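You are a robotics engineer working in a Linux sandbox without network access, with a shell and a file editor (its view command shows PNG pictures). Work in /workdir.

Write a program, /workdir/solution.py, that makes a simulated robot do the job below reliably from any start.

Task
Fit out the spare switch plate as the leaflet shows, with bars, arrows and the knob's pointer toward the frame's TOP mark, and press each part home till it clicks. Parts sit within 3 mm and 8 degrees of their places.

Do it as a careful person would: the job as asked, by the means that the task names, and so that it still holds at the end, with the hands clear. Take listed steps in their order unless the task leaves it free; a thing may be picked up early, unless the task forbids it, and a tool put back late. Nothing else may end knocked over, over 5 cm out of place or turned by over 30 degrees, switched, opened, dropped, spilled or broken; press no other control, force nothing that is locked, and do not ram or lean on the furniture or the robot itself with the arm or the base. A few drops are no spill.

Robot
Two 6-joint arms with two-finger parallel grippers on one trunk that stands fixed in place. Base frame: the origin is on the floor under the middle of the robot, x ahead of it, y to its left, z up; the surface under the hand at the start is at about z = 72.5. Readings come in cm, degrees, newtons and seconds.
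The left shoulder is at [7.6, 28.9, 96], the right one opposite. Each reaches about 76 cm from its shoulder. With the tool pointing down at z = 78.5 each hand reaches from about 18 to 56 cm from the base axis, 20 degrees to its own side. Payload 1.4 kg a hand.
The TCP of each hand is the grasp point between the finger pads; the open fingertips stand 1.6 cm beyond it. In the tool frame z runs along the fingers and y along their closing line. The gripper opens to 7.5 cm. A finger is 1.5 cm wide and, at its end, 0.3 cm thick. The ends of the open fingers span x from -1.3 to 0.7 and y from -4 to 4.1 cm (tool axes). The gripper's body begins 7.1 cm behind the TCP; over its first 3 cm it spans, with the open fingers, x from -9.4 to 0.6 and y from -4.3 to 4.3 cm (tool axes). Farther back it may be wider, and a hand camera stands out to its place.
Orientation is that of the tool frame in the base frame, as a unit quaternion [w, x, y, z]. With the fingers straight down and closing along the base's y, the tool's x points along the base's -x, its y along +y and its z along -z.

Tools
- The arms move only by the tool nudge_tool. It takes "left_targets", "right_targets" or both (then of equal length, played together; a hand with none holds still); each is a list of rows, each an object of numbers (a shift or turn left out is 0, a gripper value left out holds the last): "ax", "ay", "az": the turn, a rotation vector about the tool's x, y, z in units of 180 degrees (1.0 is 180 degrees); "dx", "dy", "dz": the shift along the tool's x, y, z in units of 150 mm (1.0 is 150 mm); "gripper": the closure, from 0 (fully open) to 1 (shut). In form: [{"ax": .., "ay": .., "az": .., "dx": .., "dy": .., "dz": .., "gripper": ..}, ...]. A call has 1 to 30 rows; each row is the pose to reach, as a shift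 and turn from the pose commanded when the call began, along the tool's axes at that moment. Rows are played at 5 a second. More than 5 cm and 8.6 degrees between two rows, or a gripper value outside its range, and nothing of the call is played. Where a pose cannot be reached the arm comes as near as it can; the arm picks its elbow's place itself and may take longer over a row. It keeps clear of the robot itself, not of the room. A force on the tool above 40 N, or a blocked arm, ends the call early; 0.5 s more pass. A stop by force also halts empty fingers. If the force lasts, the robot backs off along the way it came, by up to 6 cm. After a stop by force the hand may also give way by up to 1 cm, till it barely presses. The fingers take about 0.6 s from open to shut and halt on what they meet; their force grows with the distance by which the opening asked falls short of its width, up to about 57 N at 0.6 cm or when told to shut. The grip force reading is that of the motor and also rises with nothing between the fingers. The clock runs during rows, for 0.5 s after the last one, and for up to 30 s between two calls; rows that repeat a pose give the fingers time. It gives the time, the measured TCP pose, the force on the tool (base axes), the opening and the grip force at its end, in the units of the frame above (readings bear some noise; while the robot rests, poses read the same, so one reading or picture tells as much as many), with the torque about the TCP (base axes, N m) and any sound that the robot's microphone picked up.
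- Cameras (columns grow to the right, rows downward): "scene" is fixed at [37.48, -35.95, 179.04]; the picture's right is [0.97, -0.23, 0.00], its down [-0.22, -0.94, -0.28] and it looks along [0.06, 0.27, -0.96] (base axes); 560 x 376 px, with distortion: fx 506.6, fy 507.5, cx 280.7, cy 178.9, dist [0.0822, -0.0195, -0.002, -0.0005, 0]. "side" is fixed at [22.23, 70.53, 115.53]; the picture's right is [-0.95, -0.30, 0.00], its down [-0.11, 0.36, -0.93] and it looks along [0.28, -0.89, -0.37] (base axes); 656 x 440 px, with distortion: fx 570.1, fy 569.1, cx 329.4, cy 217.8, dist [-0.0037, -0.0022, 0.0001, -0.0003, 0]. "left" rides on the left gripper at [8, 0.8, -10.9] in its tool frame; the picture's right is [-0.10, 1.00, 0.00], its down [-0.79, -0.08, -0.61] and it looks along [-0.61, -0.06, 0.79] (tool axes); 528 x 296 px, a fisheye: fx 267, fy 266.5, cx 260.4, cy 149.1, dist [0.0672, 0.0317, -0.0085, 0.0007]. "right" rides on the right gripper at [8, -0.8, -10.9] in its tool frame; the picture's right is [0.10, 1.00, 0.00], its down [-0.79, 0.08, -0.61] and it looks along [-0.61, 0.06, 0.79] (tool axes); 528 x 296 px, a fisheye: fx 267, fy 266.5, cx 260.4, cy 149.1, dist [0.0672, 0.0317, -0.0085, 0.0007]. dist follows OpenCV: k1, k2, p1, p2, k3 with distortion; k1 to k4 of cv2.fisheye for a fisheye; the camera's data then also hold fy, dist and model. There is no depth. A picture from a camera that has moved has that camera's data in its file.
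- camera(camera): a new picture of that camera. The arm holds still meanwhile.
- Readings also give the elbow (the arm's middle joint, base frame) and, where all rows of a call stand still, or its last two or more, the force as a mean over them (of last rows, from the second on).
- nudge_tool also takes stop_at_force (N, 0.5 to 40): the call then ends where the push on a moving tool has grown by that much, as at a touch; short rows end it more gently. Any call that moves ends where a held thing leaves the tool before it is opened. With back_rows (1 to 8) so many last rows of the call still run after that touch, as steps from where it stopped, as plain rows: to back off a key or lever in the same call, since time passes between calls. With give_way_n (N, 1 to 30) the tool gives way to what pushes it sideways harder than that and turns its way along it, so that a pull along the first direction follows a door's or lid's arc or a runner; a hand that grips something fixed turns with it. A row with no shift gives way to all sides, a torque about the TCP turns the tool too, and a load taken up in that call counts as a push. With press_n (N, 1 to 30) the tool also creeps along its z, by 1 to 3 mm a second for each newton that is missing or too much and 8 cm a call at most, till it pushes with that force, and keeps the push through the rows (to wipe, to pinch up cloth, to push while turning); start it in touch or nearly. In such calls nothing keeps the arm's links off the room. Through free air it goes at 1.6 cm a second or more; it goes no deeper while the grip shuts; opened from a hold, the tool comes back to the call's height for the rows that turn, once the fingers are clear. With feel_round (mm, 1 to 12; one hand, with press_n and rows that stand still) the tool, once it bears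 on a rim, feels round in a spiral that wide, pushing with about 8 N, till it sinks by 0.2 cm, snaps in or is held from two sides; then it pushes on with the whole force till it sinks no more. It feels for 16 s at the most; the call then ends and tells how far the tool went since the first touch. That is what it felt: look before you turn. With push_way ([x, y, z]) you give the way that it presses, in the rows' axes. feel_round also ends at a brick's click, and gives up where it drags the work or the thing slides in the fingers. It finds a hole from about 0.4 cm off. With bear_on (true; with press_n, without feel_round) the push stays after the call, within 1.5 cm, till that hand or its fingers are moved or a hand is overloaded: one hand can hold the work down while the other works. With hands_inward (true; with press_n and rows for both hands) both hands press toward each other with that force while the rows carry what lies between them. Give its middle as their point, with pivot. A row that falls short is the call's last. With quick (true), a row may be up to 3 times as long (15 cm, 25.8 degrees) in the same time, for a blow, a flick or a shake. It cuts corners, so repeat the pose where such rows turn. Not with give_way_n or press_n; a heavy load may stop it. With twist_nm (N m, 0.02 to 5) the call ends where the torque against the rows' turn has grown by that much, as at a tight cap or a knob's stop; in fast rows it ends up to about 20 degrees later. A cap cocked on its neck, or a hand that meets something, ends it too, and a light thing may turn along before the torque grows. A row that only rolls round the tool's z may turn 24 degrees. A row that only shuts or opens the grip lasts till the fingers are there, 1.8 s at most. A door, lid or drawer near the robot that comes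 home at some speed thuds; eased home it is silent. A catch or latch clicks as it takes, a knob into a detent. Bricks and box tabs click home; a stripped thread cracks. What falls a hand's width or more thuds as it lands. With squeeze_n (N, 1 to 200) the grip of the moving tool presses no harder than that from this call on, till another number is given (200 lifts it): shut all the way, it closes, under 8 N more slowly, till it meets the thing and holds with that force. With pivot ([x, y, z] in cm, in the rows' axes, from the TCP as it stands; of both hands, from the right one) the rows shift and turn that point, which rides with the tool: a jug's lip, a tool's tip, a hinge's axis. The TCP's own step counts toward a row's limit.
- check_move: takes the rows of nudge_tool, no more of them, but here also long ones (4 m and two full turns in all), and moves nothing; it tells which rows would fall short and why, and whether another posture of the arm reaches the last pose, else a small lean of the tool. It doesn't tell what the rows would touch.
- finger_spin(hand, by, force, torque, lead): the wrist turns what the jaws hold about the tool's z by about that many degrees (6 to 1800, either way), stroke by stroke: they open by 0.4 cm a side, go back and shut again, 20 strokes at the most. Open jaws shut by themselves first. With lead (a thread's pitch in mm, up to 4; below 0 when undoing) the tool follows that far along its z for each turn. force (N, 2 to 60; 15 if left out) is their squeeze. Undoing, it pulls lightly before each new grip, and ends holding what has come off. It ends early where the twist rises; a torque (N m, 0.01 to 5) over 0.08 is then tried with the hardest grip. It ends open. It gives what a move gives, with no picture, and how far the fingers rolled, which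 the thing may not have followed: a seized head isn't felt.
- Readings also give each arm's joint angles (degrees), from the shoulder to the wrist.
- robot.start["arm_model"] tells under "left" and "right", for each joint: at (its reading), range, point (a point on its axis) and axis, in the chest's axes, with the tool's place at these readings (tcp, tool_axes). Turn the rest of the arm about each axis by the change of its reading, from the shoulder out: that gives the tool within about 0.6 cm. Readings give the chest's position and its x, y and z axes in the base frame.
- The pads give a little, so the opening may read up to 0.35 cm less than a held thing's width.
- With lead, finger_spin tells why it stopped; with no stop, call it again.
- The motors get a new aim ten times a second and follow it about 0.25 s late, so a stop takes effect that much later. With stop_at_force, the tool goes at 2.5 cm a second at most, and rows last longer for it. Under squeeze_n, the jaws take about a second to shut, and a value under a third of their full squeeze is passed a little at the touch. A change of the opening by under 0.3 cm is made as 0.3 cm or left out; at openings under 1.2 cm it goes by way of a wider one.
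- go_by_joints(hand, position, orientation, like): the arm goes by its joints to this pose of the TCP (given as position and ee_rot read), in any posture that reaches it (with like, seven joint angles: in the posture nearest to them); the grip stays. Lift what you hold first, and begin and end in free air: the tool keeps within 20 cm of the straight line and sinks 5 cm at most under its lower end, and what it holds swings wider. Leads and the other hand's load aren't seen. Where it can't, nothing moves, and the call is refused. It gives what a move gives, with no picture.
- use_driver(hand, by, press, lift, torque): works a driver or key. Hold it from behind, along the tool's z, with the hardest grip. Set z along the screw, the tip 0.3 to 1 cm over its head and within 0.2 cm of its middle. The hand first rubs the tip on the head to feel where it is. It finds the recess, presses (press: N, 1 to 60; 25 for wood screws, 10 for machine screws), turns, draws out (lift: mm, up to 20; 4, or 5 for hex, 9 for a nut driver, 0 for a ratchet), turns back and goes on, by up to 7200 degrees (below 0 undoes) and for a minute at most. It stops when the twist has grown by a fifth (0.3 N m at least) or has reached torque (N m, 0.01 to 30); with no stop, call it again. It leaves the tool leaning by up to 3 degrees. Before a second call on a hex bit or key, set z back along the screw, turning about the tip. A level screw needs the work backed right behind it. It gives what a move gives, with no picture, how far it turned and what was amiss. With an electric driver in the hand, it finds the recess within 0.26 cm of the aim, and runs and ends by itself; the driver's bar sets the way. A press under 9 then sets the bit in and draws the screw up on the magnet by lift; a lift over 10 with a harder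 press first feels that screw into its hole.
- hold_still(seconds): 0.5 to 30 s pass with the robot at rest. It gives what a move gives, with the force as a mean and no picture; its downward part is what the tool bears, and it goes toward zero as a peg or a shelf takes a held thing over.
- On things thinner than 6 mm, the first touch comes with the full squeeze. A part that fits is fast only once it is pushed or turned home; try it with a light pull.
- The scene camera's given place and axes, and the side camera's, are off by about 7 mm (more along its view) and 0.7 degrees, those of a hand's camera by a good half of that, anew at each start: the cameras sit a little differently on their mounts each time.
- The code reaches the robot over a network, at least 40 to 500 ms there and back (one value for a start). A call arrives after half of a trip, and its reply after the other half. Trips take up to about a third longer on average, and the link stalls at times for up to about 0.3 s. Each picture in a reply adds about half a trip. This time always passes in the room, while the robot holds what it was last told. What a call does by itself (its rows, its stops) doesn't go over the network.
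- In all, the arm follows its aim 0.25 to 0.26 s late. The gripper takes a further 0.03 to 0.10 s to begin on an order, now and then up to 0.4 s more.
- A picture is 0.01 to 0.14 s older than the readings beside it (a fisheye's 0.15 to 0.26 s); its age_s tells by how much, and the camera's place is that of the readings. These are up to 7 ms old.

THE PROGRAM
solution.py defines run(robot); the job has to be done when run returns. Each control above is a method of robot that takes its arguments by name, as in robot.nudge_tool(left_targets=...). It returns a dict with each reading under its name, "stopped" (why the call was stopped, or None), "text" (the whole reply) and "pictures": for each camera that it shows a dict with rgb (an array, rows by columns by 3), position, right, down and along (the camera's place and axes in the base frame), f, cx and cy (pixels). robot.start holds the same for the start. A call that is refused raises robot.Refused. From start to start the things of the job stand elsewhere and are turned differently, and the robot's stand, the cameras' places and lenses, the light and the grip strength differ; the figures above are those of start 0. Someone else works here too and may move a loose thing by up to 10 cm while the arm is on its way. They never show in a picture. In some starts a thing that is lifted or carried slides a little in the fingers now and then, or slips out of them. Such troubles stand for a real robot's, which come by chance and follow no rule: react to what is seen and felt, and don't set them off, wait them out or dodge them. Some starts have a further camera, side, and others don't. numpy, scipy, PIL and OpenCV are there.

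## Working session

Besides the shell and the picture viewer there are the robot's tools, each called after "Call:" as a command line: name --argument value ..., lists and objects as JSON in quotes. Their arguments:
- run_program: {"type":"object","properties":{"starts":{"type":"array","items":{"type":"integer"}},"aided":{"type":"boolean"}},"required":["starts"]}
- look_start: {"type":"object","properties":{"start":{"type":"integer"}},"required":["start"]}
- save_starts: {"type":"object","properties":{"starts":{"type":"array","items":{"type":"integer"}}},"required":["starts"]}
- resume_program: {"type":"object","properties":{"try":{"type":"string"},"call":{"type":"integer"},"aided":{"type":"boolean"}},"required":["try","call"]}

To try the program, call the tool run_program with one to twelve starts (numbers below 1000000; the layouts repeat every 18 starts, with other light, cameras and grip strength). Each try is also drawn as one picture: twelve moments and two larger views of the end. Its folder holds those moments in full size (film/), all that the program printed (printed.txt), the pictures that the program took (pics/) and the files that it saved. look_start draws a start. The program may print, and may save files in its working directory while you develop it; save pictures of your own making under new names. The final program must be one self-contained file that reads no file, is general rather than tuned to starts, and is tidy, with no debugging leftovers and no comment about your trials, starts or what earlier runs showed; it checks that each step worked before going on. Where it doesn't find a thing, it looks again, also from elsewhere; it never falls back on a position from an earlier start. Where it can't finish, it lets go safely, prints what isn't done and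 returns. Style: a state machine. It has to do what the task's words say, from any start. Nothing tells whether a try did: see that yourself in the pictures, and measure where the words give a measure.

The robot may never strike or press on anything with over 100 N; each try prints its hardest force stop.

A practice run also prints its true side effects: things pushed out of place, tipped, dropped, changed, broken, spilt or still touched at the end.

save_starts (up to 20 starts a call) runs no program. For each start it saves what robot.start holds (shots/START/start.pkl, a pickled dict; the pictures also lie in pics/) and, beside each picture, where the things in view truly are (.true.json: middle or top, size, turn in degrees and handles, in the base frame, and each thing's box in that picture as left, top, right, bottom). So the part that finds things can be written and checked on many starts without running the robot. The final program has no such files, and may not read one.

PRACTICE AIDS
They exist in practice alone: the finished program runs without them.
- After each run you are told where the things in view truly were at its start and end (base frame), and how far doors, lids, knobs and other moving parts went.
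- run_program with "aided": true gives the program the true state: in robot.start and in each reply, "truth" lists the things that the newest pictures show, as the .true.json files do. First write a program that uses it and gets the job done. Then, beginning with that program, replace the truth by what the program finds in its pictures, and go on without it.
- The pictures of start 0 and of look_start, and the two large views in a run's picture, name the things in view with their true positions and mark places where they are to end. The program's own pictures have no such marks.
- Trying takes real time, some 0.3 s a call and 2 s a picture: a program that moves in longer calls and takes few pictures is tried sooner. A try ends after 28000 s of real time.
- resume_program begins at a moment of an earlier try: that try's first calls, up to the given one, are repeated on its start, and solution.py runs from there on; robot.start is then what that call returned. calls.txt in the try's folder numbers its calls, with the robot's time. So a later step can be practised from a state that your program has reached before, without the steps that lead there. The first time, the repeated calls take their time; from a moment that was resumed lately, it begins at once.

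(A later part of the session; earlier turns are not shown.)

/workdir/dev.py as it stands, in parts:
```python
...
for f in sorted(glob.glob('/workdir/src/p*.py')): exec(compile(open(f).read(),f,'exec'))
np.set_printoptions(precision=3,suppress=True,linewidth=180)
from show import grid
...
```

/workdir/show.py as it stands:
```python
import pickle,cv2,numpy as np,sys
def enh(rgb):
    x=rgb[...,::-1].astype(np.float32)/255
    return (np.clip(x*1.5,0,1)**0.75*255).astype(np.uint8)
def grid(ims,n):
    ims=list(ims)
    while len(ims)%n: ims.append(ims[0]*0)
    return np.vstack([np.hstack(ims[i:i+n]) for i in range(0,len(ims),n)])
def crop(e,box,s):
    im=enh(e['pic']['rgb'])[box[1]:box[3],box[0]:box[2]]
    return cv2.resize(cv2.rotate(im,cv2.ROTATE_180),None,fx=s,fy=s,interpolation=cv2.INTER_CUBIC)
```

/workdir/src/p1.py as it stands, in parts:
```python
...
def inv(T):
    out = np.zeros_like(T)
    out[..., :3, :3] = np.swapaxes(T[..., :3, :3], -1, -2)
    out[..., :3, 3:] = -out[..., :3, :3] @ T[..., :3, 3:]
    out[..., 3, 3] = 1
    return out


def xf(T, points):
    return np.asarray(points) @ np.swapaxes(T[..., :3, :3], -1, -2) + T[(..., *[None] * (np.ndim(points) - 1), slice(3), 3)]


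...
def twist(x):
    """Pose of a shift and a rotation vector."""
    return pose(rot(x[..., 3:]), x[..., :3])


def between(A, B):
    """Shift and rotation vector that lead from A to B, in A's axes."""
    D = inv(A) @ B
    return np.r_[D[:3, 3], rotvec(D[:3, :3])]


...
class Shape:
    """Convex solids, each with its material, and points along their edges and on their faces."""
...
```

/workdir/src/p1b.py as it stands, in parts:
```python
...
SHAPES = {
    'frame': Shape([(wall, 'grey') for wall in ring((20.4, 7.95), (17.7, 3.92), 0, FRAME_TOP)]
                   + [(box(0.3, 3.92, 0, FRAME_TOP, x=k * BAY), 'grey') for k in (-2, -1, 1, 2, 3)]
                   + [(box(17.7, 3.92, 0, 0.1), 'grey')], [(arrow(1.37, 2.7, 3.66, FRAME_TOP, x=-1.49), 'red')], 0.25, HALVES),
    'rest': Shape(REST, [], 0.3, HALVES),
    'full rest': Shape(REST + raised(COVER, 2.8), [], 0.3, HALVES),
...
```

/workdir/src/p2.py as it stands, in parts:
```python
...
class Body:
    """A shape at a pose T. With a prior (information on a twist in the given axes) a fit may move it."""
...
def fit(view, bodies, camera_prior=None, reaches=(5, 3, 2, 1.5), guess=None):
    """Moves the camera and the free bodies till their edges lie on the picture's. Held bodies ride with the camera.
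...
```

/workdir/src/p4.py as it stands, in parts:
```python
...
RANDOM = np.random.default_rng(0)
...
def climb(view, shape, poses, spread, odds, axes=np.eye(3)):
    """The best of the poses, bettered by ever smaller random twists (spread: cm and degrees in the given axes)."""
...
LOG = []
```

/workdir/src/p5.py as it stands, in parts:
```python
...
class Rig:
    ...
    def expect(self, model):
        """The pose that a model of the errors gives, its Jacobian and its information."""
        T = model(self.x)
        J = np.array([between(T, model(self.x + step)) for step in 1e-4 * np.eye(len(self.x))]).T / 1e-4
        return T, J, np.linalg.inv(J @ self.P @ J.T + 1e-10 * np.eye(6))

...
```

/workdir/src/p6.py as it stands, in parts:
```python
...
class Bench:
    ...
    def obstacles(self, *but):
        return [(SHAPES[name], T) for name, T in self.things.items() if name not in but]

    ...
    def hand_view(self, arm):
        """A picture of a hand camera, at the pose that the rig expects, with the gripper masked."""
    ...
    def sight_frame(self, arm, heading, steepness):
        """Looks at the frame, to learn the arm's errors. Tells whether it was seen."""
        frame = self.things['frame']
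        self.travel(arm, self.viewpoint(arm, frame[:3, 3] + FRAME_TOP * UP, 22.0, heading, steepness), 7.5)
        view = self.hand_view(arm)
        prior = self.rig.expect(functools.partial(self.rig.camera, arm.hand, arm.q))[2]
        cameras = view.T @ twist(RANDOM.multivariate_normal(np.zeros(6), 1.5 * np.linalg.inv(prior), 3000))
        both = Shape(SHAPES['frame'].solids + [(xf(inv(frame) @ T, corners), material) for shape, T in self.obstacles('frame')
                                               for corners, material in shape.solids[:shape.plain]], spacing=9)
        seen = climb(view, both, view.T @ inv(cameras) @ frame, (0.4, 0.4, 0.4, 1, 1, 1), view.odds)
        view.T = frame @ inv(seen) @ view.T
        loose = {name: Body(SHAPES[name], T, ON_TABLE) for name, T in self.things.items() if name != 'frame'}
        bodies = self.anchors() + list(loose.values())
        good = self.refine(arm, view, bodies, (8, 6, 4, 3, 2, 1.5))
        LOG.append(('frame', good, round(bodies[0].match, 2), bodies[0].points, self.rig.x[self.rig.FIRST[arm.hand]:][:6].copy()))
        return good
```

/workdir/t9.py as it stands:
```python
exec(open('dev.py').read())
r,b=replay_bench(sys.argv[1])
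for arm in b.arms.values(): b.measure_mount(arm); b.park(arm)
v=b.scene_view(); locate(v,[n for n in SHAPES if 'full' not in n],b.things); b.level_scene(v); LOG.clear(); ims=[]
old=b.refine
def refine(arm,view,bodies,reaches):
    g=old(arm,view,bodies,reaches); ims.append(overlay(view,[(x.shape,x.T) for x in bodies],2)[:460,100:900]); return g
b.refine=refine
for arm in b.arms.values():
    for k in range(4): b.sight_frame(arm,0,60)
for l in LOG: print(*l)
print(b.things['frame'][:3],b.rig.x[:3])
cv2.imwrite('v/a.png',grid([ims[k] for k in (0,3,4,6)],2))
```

View /workdir/v/a.png

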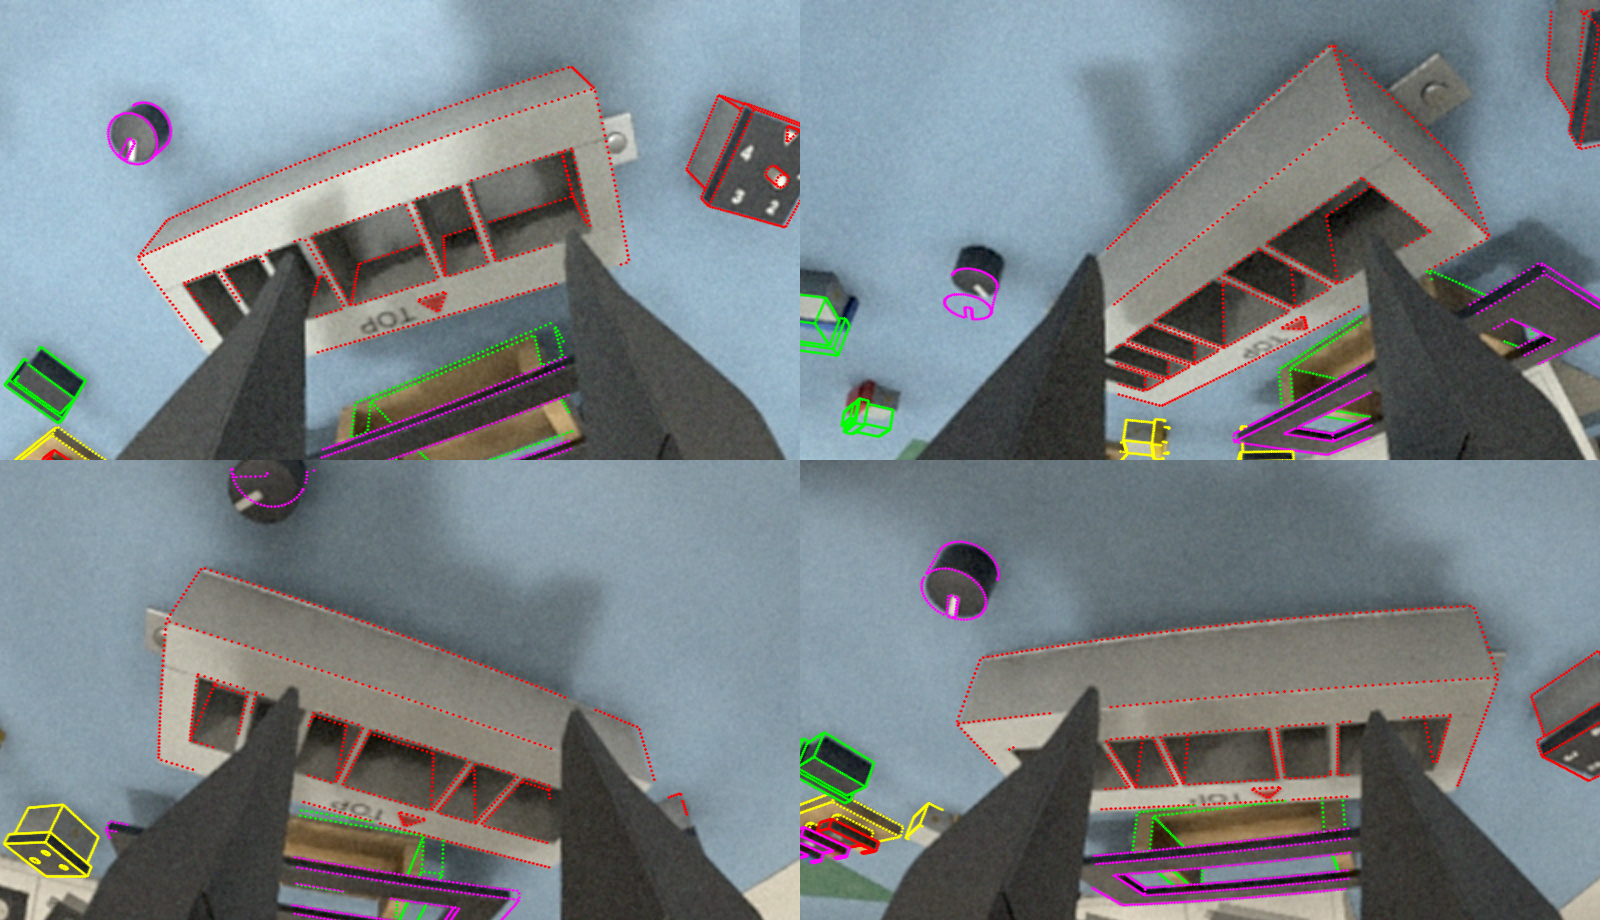

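```bash
cd /workdir; python3 - <<'EOF'
s=open('src/p6.py').read()
a=s.index("        view = self.hand_view(arm)\n        prior = self.rig.expect")
s=s[:a]+'''        view = self.hand_view(arm)
        expected, _, prior = self.rig.expect(functools.partial(self.rig.camera, arm.hand, arm.q))
        everything = Shape([(xf(inv(frame) @ T, corners), material) for shape, T in self.obstacles()
                            for corners, material in shape.solids[:shape.plain]], spacing=9)
        body, guess, tries = Body(SHAPES['frame'], frame), expected, []
        while len(tries) < 6 and body.match < 0.85:
            view.T = expected
            if tries:
                cameras = expected @ twist(RANDOM.multivariate_normal(np.zeros(6), 2 * np.linalg.inv(prior), 2000))
                seen = climb(view, everything, expected @ inv(cameras) @ frame, (0.4, 0.4, 0.3, 1, 1, 1), view.odds)
                guess = frame @ inv(seen) @ expected
            fit(view, [body], prior, (8, 6, 6, 4, 4, 3, 2, 1.5), guess)
            tries.append((body.match, view.T))
        match, view.T = max(tries, key=lambda entry: entry[0])
        good = match > 0.75 and self.refine(arm, view, [body], (2, 1.5))
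        LOG.append(('frame', good, np.array([t[0] for t in tries]), body.points, self.rig.x[:3].copy(), self.rig.x[self.rig.FIRST[arm.hand]:][:9].copy(), between(expected, view.T) * [1, 1, 1, 57, 57, 57]))
        return good
'''
open('src/p6.py','w').write(s)
s=open('t9.py').read().replace("grid([ims[k] for k in (0,3,4,6)],2)","grid(ims[:4],2)"); open('t9.py','w').write(s)
EOF
sed -i 's/precision=3/precision=2/' dev.py; time python3 t9.py 008
```

```text
frame True [0.66 0.63 0.66 0.66 0.62 0.94] 580 [0.28 1.3  0.26] [ 0.13  0.46  0.51  0.47  0.22  0.42  0.01  0.04 -0.03] [ 1.71 -0.64 -0.12  1.43  0.24  0.23]
frame True [0.92] 613 [0.28 1.32 0.26] [ 0.13  0.47  0.55  0.43  0.29  0.26  0.01  0.04 -0.03] [-0.05 -0.05 -0.01  0.14  0.19 -0.21]
frame True [0.87] 509 [ 0.37  1.61 -0.05] [-0.02  0.21  0.97  0.34  0.24 -0.08  0.01  0.04 -0.04] [-0.06 -0.01 -0.1   0.16 -0.07  0.26]
frame True [0.9] 537 [ 0.36  2.02 -0.36] [-0.19  0.21  0.36  0.91  0.23 -0.54  0.01  0.06 -0.35] [ 0.18 -0.1   0.17 -0.06 -0.05 -0.03]
frame False [0.3  0.44 0.44 0.54 0.4  0.38] 519 [ 0.36  2.02 -0.36] [0. 0. 0. 0. 0. 0. 0. 0. 0.] [-1.79 -1.58 -0.52 -1.26  1.69 -1.85]
frame True [0.33 0.94] 634 [-0.49  2.06 -1.11] [ 1.12  0.25  0.52 -2.46 -1.25 -2.18 -0.41 -0.05 -0.13] [ 0.89 -0.41  0.52 -0.41  0.12 -3.43]
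frame True [0.81 0.81 0.71 0.71 0.71 0.81] 495 [-0.62  2.65 -1.68] [ 0.55  0.43  0.09 -1.9  -0.81 -3.11 -0.38  0.16 -0.19] [ 0.1   0.23  0.3   0.69 -0.41 -0.13]
frame True [0.89] 597 [-0.71  2.79 -1.84] [ 0.51  0.19  0.57 -2.33 -0.84 -3.51 -0.39  0.18 -0.2 ] [ 0.01 -0.07  0.02 -0.2   0.16 -0.46]
[[ 0.    1.   -0.   47.65]
 [-1.    0.   -0.    9.35]
 [-0.    0.    1.   72.5 ]] [-0.71  2.79 -1.84]
real	0m13.100s
user	0m17.498s
sys	0m0.194s
```

```bash
cd /workdir; ls -la; cat build.sh; wc -l src/*.py x/*.py *.py
```

```text
total 361120
drwxr-xr-x 10 agent agent      4096 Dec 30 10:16 .
drwxr-xr-x 22 root  root       4096 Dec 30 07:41 ..
drwxr-xr-x  2 agent agent      4096 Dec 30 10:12 __pycache__
-rw-r--r--  1 agent agent      4191 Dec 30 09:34 base0.py
-rwxr-xr-x  1 agent agent       195 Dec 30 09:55 build.sh
-rw-r--r--  1 agent agent     35018 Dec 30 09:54 camposes.pkl
-rw-r--r--  1 agent agent      1971 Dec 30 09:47 colstat.py
-rw-r--r--  1 agent agent      2984 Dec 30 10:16 dev.py
-rw-r--r--  1 agent agent      5011 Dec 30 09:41 devfit.py
-rw-r--r--  1 agent agent       694 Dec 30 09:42 f1.py
-rw-r--r--  1 agent agent      3483 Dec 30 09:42 f2.py
-rw-r--r--  1 agent agent      2676 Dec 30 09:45 f3.py
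-rw-r--r--  1 agent agent       320 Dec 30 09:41 finger.npy
-rw-r--r--  1 agent agent      2811 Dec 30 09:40 fit_fingers.py
-rw-r--r--  1 agent agent      6898 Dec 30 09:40 geo.py
-rw-r--r--  1 agent agent       769 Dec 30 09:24 kin_test.py
-rw-r--r--  1 agent agent 369505988 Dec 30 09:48 labels.pkl
-rw-r--r--  1 agent agent      1089 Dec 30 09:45 leaf.py
-rw-r--r--  1 agent agent       644 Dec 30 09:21 mont.py
-rw-r--r--  1 agent agent       553 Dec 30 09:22 mont2.py
-rw-r--r--  1 agent agent      6109 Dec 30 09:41 mounts.pkl
-rw-r--r--  1 agent agent      1644 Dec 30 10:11 o1.txt
-rw-r--r--  1 agent agent      2112 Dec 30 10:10 o2.txt
drwxr-xr-x  2 agent agent      4096 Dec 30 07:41 pics
drwxr-xr-x 11 agent agent      4096 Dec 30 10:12 runs
-rw-r--r--  1 agent agent      3038 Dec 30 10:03 scenecam.pkl
drwxr-xr-x 20 agent agent      4096 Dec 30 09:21 shots
-rw-r--r--  1 agent agent       477 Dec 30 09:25 show.py
-rw-r--r--  1 agent agent     53664 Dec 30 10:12 solution.py
drwxr-xr-x  2 agent agent      4096 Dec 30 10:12 src
drwxr-xr-x  3 agent agent      4096 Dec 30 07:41 start0
-rw-r--r--  1 agent agent       578 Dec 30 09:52 t1.py
-rw-r--r--  1 agent agent      1063 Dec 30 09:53 t2.py
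-rw-r--r--  1 agent agent      1225 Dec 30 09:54 t3.py
-rw-r--r--  1 agent agent      1717 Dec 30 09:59 t4.py
-rw-r--r--  1 agent agent       767 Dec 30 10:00 t5.py
-rw-r--r--  1 agent agent       812 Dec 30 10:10 t6.py
-rw-r--r--  1 agent agent       915 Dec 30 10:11 t7.py
-rw-r--r--  1 agent agent       157 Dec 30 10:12 t8.py
-rw-r--r--  1 agent agent       600 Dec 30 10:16 t9.py
drwxr-xr-x  2 agent agent      4096 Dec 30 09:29 v
drwxr-xr-x  2 agent agent      4096 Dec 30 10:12 x
#!/bin/bash
# build.sh [extra files]: solution.py = src/p*.py + extras
cd /workdir; cat $(ls src/p*.py | LC_ALL=C sort) "$@" > solution.py; python3 -m py_compile solution.py && wc -l solution.py
   217 src/p1.py
    53 src/p1b.py
   227 src/p2.py
    88 src/p3.py
   166 src/p4.py
   136 src/p5.py
   170 src/p6.py
    27 x/e1.py
    17 x/e2.py
    16 x/e3.py
    14 x/rec.py
    83 base0.py
    33 colstat.py
    49 dev.py
    77 devfit.py
    11 f1.py
    39 f2.py
    25 f3.py
    44 fit_fingers.py
   124 geo.py
    17 kin_test.py
    17 leaf.py
    10 mont.py
    10 mont2.py
    11 show.py
  1073 solution.py
     7 t1.py
    17 t2.py
    22 t3.py
    26 t4.py
    11 t5.py
    10 t6.py
     9 t7.py
     2 t8.py
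    13 t9.py
  2871 total
```

```bash
cd /workdir; cat src/p1.py src/p1b.py
```

```text
"""Fits out the spare switch plate, part by part, in the order of the leaflet.

Every part is a known solid. The scene camera finds it, a hand camera measures it by its edges,
a planner chooses the grips (with set-downs where it has to be stood up, turned or handed over),
and it is steered into its place by sight and pressed till it clicks.
Lengths are in cm, poses are 4 x 4 matrices. A part's own y points to TOP and its z out of its face.
"""
import functools
import itertools

import cv2
import numpy as np
from scipy.optimize import linear_sum_assignment
from scipy.spatial import ConvexHull
from scipy.spatial.transform import Rotation

TABLE = 72.5
UP = np.array([0.0, 0.0, 1.0])

# Colours as logarithms, relative to the table's: the range of brightness and how softly it ends,
# the range of warmth, and greenness as a line in warmth.
MATERIALS = {
    'table': (-1.0, 0.3, 0.3, -0.04, 0.04, 0.0, 0.0),
    'mat': (-1.2, 0.0, 0.3, 0.1, 0.4, 0.27, 0.0),
    'wood': (-1.4, 0.2, 0.3, 0.58, 1.05, 0.0, 0.05),
    'black': (-3.0, -0.35, 0.5, 0.17, 0.4, -0.02, 0.0),
    'hole': (-3.0, -0.8, 0.3, 0.2, 0.7, 0.08, -0.35),
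    'grey': (-0.3, 0.8, 0.9, 0.17, 0.4, 0.0, 0.0),
    'white': (0.0, 0.8, 0.45, 0.22, 0.43, 0.0, 0.0),
    'blue': (-1.6, 0.0, 0.3, -1.2, -0.25, -0.08, 0.0),
    'red': (-1.6, 0.2, 0.3, 0.65, 1.9, 0.03, -0.38),
    'yellow': (-1.2, 0.3, 0.3, 0.95, 2.5, -0.1, 0.3),
}


# ---------------------------------------------------------------- poses

def pose(R=np.eye(3), p=(0, 0, 0)):
    T = np.tile(np.eye(4), np.broadcast_shapes(np.shape(R)[:-2], np.shape(p)[:-1]) + (1, 1))
    T[..., :3, :3], T[..., :3, 3] = R, p
    return T


def shift(x=0.0, y=0.0, z=0.0):
    return pose(p=(x, y, z))


def inv(T):
    out = np.zeros_like(T)
    out[..., :3, :3] = np.swapaxes(T[..., :3, :3], -1, -2)
    out[..., :3, 3:] = -out[..., :3, :3] @ T[..., :3, 3:]
    out[..., 3, 3] = 1
    return out


def xf(T, points):
    return np.asarray(points) @ np.swapaxes(T[..., :3, :3], -1, -2) + T[(..., *[None] * (np.ndim(points) - 1), slice(3), 3)]


def unit(v):
    return v / np.maximum(np.linalg.norm(v, axis=-1, keepdims=True), 1e-12)


def rot(vector):
    return Rotation.from_rotvec(vector).as_matrix()


def rotvec(R):
    return Rotation.from_matrix(R).as_rotvec()


def turn(axis, degrees):
    """Pose that turns about x, y or z; an array of angles gives an array of poses."""
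    a = np.radians(degrees)
    i, j = {'x': (1, 2), 'y': (2, 0), 'z': (0, 1)}[axis]
    T = np.tile(np.eye(4), np.shape(a) + (1, 1))
    T[..., i, i] = T[..., j, j] = np.cos(a)
    T[..., j, i] = np.sin(a)
    T[..., i, j] = -np.sin(a)
    return T


def twist(x):
    """Pose of a shift and a rotation vector."""
    return pose(rot(x[..., 3:]), x[..., :3])


def between(A, B):
    """Shift and rotation vector that lead from A to B, in A's axes."""
    D = inv(A) @ B
    return np.r_[D[:3, 3], rotvec(D[:3, :3])]


def apart(A, B):
    """Distance and angle (degrees) between two poses."""
    d = between(A, B)
    return np.linalg.norm(d[:3]), np.degrees(np.linalg.norm(d[3:]))


def align(a, b):
    """Smallest rotation that takes the direction a to b."""
    axis = np.cross(a, b)
    if np.linalg.norm(axis) < 1e-9:
        return np.eye(3) if np.dot(a, b) > 0 else rot(np.pi * unit(np.cross(a, [1, 0.01, 0])))
    return rot(unit(axis) * np.arctan2(np.linalg.norm(axis), np.dot(a, b)))


def about(point, R):
    """Pose that turns by R about a point."""
    return pose(R, point - R @ point)


def sigmas(*values):
    """Information matrix of three lengths and three angles (degrees)."""
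    return np.diag(np.r_[values[:3], np.radians(values[3:])] ** -2.0)


# ---------------------------------------------------------------- shapes

def prism(outline, z0, z1):
    return np.array([[x, y, z] for x, y in outline for z in (z0, z1)], float)


def box(width, length, z0, z1, x=0.0, y=0.0):
    return prism([(x + a * width / 2, y + b * length / 2) for a in (-1, 1) for b in (-1, 1)], z0, z1)


def disc(radius, z0, z1, x=0.0, y=0.0, sides=16):
    a = np.arange(sides) * 2 * np.pi / sides
    radius *= 2 / (1 + np.cos(np.pi / sides))
    return prism(np.c_[x + radius * np.cos(a), y + radius * np.sin(a)], z0, z1)


def arrow(width, y0, y1, z, x=0.0):
    return prism([(x - width / 2, y0), (x + width / 2, y0), (x, y1)], z, z + 0.003)


def ring(outer, inner, z0, z1):
    (L, W), (l, w) = outer, inner
    return ([box(L, (W - w) / 2, z0, z1, y=s * (W + w) / 4) for s in (1, -1)]
            + [box((L - l) / 2, w, z0, z1, x=s * (L + l) / 4) for s in (1, -1)])


class Shape:
    """Convex solids, each with its material, and points along their edges and on their faces."""

    def __init__(self, solids, marks=(), spacing=0.15, turns=(0,), usual=(0, 0, -1)):
        """turns: angles about z after which the outline is the same. usual: the side on which it mostly lies."""
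        self.plain, self.turns, self.usual = len(solids), turns, usual
        self.solids = solids = list(solids) + list(marks)
        self.twins = turn('z', (0,) if marks else turns)
        self.materials = np.array([list(MATERIALS).index(material) for _, material in solids])
        self.corners = np.vstack([corners for corners, _ in solids])
        self.low, self.high = self.corners.min(0), self.corners.max(0)
        self.centre = (self.low + self.high) / 2
        self.radius = np.linalg.norm(self.corners - self.centre, axis=1).max()
        planes, first, edges, facets = [], [], [], []
        for k, (corners, _) in enumerate(solids):
            hull = ConvexHull(corners)
            normals = hull.equations[:, :3]
            first.append(len(planes))
            planes += list(hull.equations[np.unique(hull.equations.round(4) + 0.0, axis=0, return_index=True)[1]])
            facets += [np.r_[corners[facet].ravel(), normal, k] for facet, normal in zip(hull.simplices, normals)]
            for i, c in itertools.product(range(len(normals)), range(3)):
                j = hull.neighbors[i, c]
                a, b = corners[np.delete(hull.simplices[i], c)]
                length = np.linalg.norm(b - a)
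                if j > i and normals[i] @ normals[j] < 0.9999 and length > 0.06:
                    n = max(1, round(length / spacing))
                    edges += [np.r_[a + (b - a) * (t + 0.5) / n, (b - a) / length, normals[i], normals[j], k]
                              for t in range(n)]
        self.planes, self.first, edges = np.array(planes), np.array(first), np.array(edges)
        self.edge, self.along, self.normals = edges[:, :3], edges[:, 3:6], edges[:, 6:12].reshape(-1, 2, 3)
        self.owner = edges[:, 12].astype(int)
        self.scatter(np.array(facets))

    def scatter(self, facets, count=500):
        """Spreads spots over the bare faces, more densely over the marks."""
        a, b, c = facets[:, :3], facets[:, 3:6], facets[:, 6:9]
        area = np.linalg.norm(np.cross(b - a, c - a), axis=1) * np.where(facets[:, 12] < self.plain, 1, 6)
        n = np.arange(count) + 0.5
        k = np.searchsorted(np.cumsum(area), n / count * area.sum())
        u, v = np.sqrt(n * 0.754878 % 1)[:, None], (n * 0.569840 % 1)[:, None]
        spots = a[k] + u * (b - a)[k] + u * v * (c - b)[k]
        bare = self.depth(spots + 0.002 * facets[k, 9:12]) > 0
        self.spots, self.spot_normals = spots[bare], facets[k[bare], 9:12]
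        self.spot_materials = self.materials[facets[k[bare], 12].astype(int)]

    def depth(self, points):
        """About how far each point lies outside the shape."""
        return np.maximum.reduceat(points @ self.planes[:, :3].T + self.planes[:, 3], self.first, axis=1).min(1)

    def cast(self, origin, rays):
        """Distance, solid and face normal that each ray meets first."""
        slope = rays @ self.planes[:, :3].T
        t = -(self.planes[:, :3] @ origin + self.planes[:, 3]) / np.where(np.abs(slope) < 1e-9, 1e-9, slope)
        entries = np.where(slope <= -1e-9, t, -1e9)
        enter = np.maximum.reduceat(entries, self.first, axis=1)
        leave = np.minimum.reduceat(np.where(slope > -1e-9, t, 1e9), self.first, axis=1)
        enter = np.where((enter < leave) & (enter > 0), enter, 1e9)
        depth = enter.min(1)
        return depth, enter.argmin(1), self.planes[np.abs(entries - depth[:, None]).argmin(1), :3]

    def rests(self):
        """The poses in which the shape can lie on the plane z = 0, the usual one first."""
        planes = ConvexHull(self.corners).equations
        heights = -(planes[:, :3] @ self.centre + planes[:, 3])
        feet = self.centre + planes[:, :3] * heights[:, None]
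        stable = (feet @ planes[:, :3].T + planes[:, 3]).max(1) < 1e-6
        downs, poses = [], []
        for plane in sorted(planes[stable], key=lambda plane: -plane[:3] @ self.usual):
            if all(plane[:3] @ down < 0.8 for down in downs):
                R = align(plane[:3], -UP)
                downs += list(self.twins[:, :3, :3] @ plane[:3])
                poses.append(pose(R, np.r_[-(R @ self.centre)[:2], -plane[3]]))
        return np.array(poses)


# ---------------------------------------------------------------- the things of the job

BAY = 2.25
FRAME_TOP = 3.55
BODY = 2.4
FACE = 3.2
BOSS = 3.6
SEAT = FRAME_TOP - BODY
HALVES, QUARTERS = (0, 180), (0, 90, 180, 270)
HOLES = [(0.0, 1.16, 0.34), (-0.94, -1.0, 0.265), (0.94, -1.0, 0.265)]


def module(bays, body, face):
    return [(box(bays * BAY - 0.45, 3.8, 0, BODY), body), (box(bays * BAY - 0.06, 4.5, BODY, FACE), face)]


def switch(colour):
    return Shape(module(1, 'grey', colour) + [(box(1.3, 3.55, FACE, BOSS), colour)], turns=HALVES, usual=(1, 0, 0))


def rocker(colour):
    return Shape([(box(2.14, 4.4, 0, 0.8), 'black')], [(box(1.8, 1.08, 0.8, 0.803, y=1.41), colour)], turns=HALVES)


def raised(solids, z):
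    return [(corners + z * UP, material) for corners, material in solids]


COVER = [(rail, 'black') for rail in ring((24.5, 8.9), (18.25, 4.65), 0, 0.6)]
REST = [(box(13.2, 9.2, 0, 0.4), 'wood')] + [(box(1.2, 9.2, 0.4, 2.8, x=x), 'wood') for x in (-6, 6)]
BOARD = [(box(15, 6.4, 0, 0.9), 'wood')] + [(box(1.05, 3.3, 0.9, 2.1, x=x), 'wood') for x in (-5.2, 0, 5.2)]
SHAPES = {
    'frame': Shape([(wall, 'grey') for wall in ring((20.4, 7.95), (17.7, 3.92), 0, FRAME_TOP)]
                   + [(box(0.3, 3.92, 0, FRAME_TOP, x=k * BAY), 'grey') for k in (-2, -1, 1, 2, 3)]
                   + [(box(17.7, 3.92, 0, 0.1), 'grey')], [(arrow(1.37, 2.7, 3.66, FRAME_TOP, x=-1.49), 'red')], 0.25, HALVES),
    'rest': Shape(REST, [], 0.3, HALVES),
    'full rest': Shape(REST + raised(COVER, 2.8), [], 0.3, HALVES),
    'board': Shape(BOARD, [], 0.3, HALVES),
    'full board': Shape(BOARD + [(box(2.14, 4.4, 1.68, 2.48, x=x), 'black') for x in (-5.2, 0, 5.2)], [], 0.3, HALVES),
    'cover': Shape(COVER, [], 0.25, HALVES),
    'socket': Shape(module(2, 'grey', 'black'), [(disc(r, FACE, FACE + 0.003, x, y, 12), 'hole') for x, y, r in HOLES],
                    turns=QUARTERS),
    'regulator': Shape(module(2, 'grey', 'black'), [(disc(0.3, FACE, 4.05, sides=12), 'grey'),
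                                                    (arrow(0.68, 2.08, 1.42, FACE), 'white')], turns=QUARTERS),
    'blank': Shape(module(1, 'black', 'black'), turns=HALVES, usual=(1, 0, 0)),
    'knob': Shape([(disc(1.2, 0, 1.5, sides=32), 'black')], [(box(0.35, 1.1, 1.5, 1.503, y=0.6), 'white')]),
    'guard': Shape([(disc(2.0, 0.7, 1.0, sides=40), 'white'), (box(2.1, 0.55, 1.0, 2.1), 'white')]
                   + [(disc(r - 0.06, 0, 0.7, x, y, 8), 'white') for x, y, r in HOLES], [(arrow(0.75, 0.85, 1.7, 1.0), 'red')]),
    **{colour + ' switch': switch(colour) for colour in ('blue', 'yellow', 'red')},
    **{colour + ' rocker': rocker(colour) for colour in ('blue', 'yellow', 'red')},
}
```

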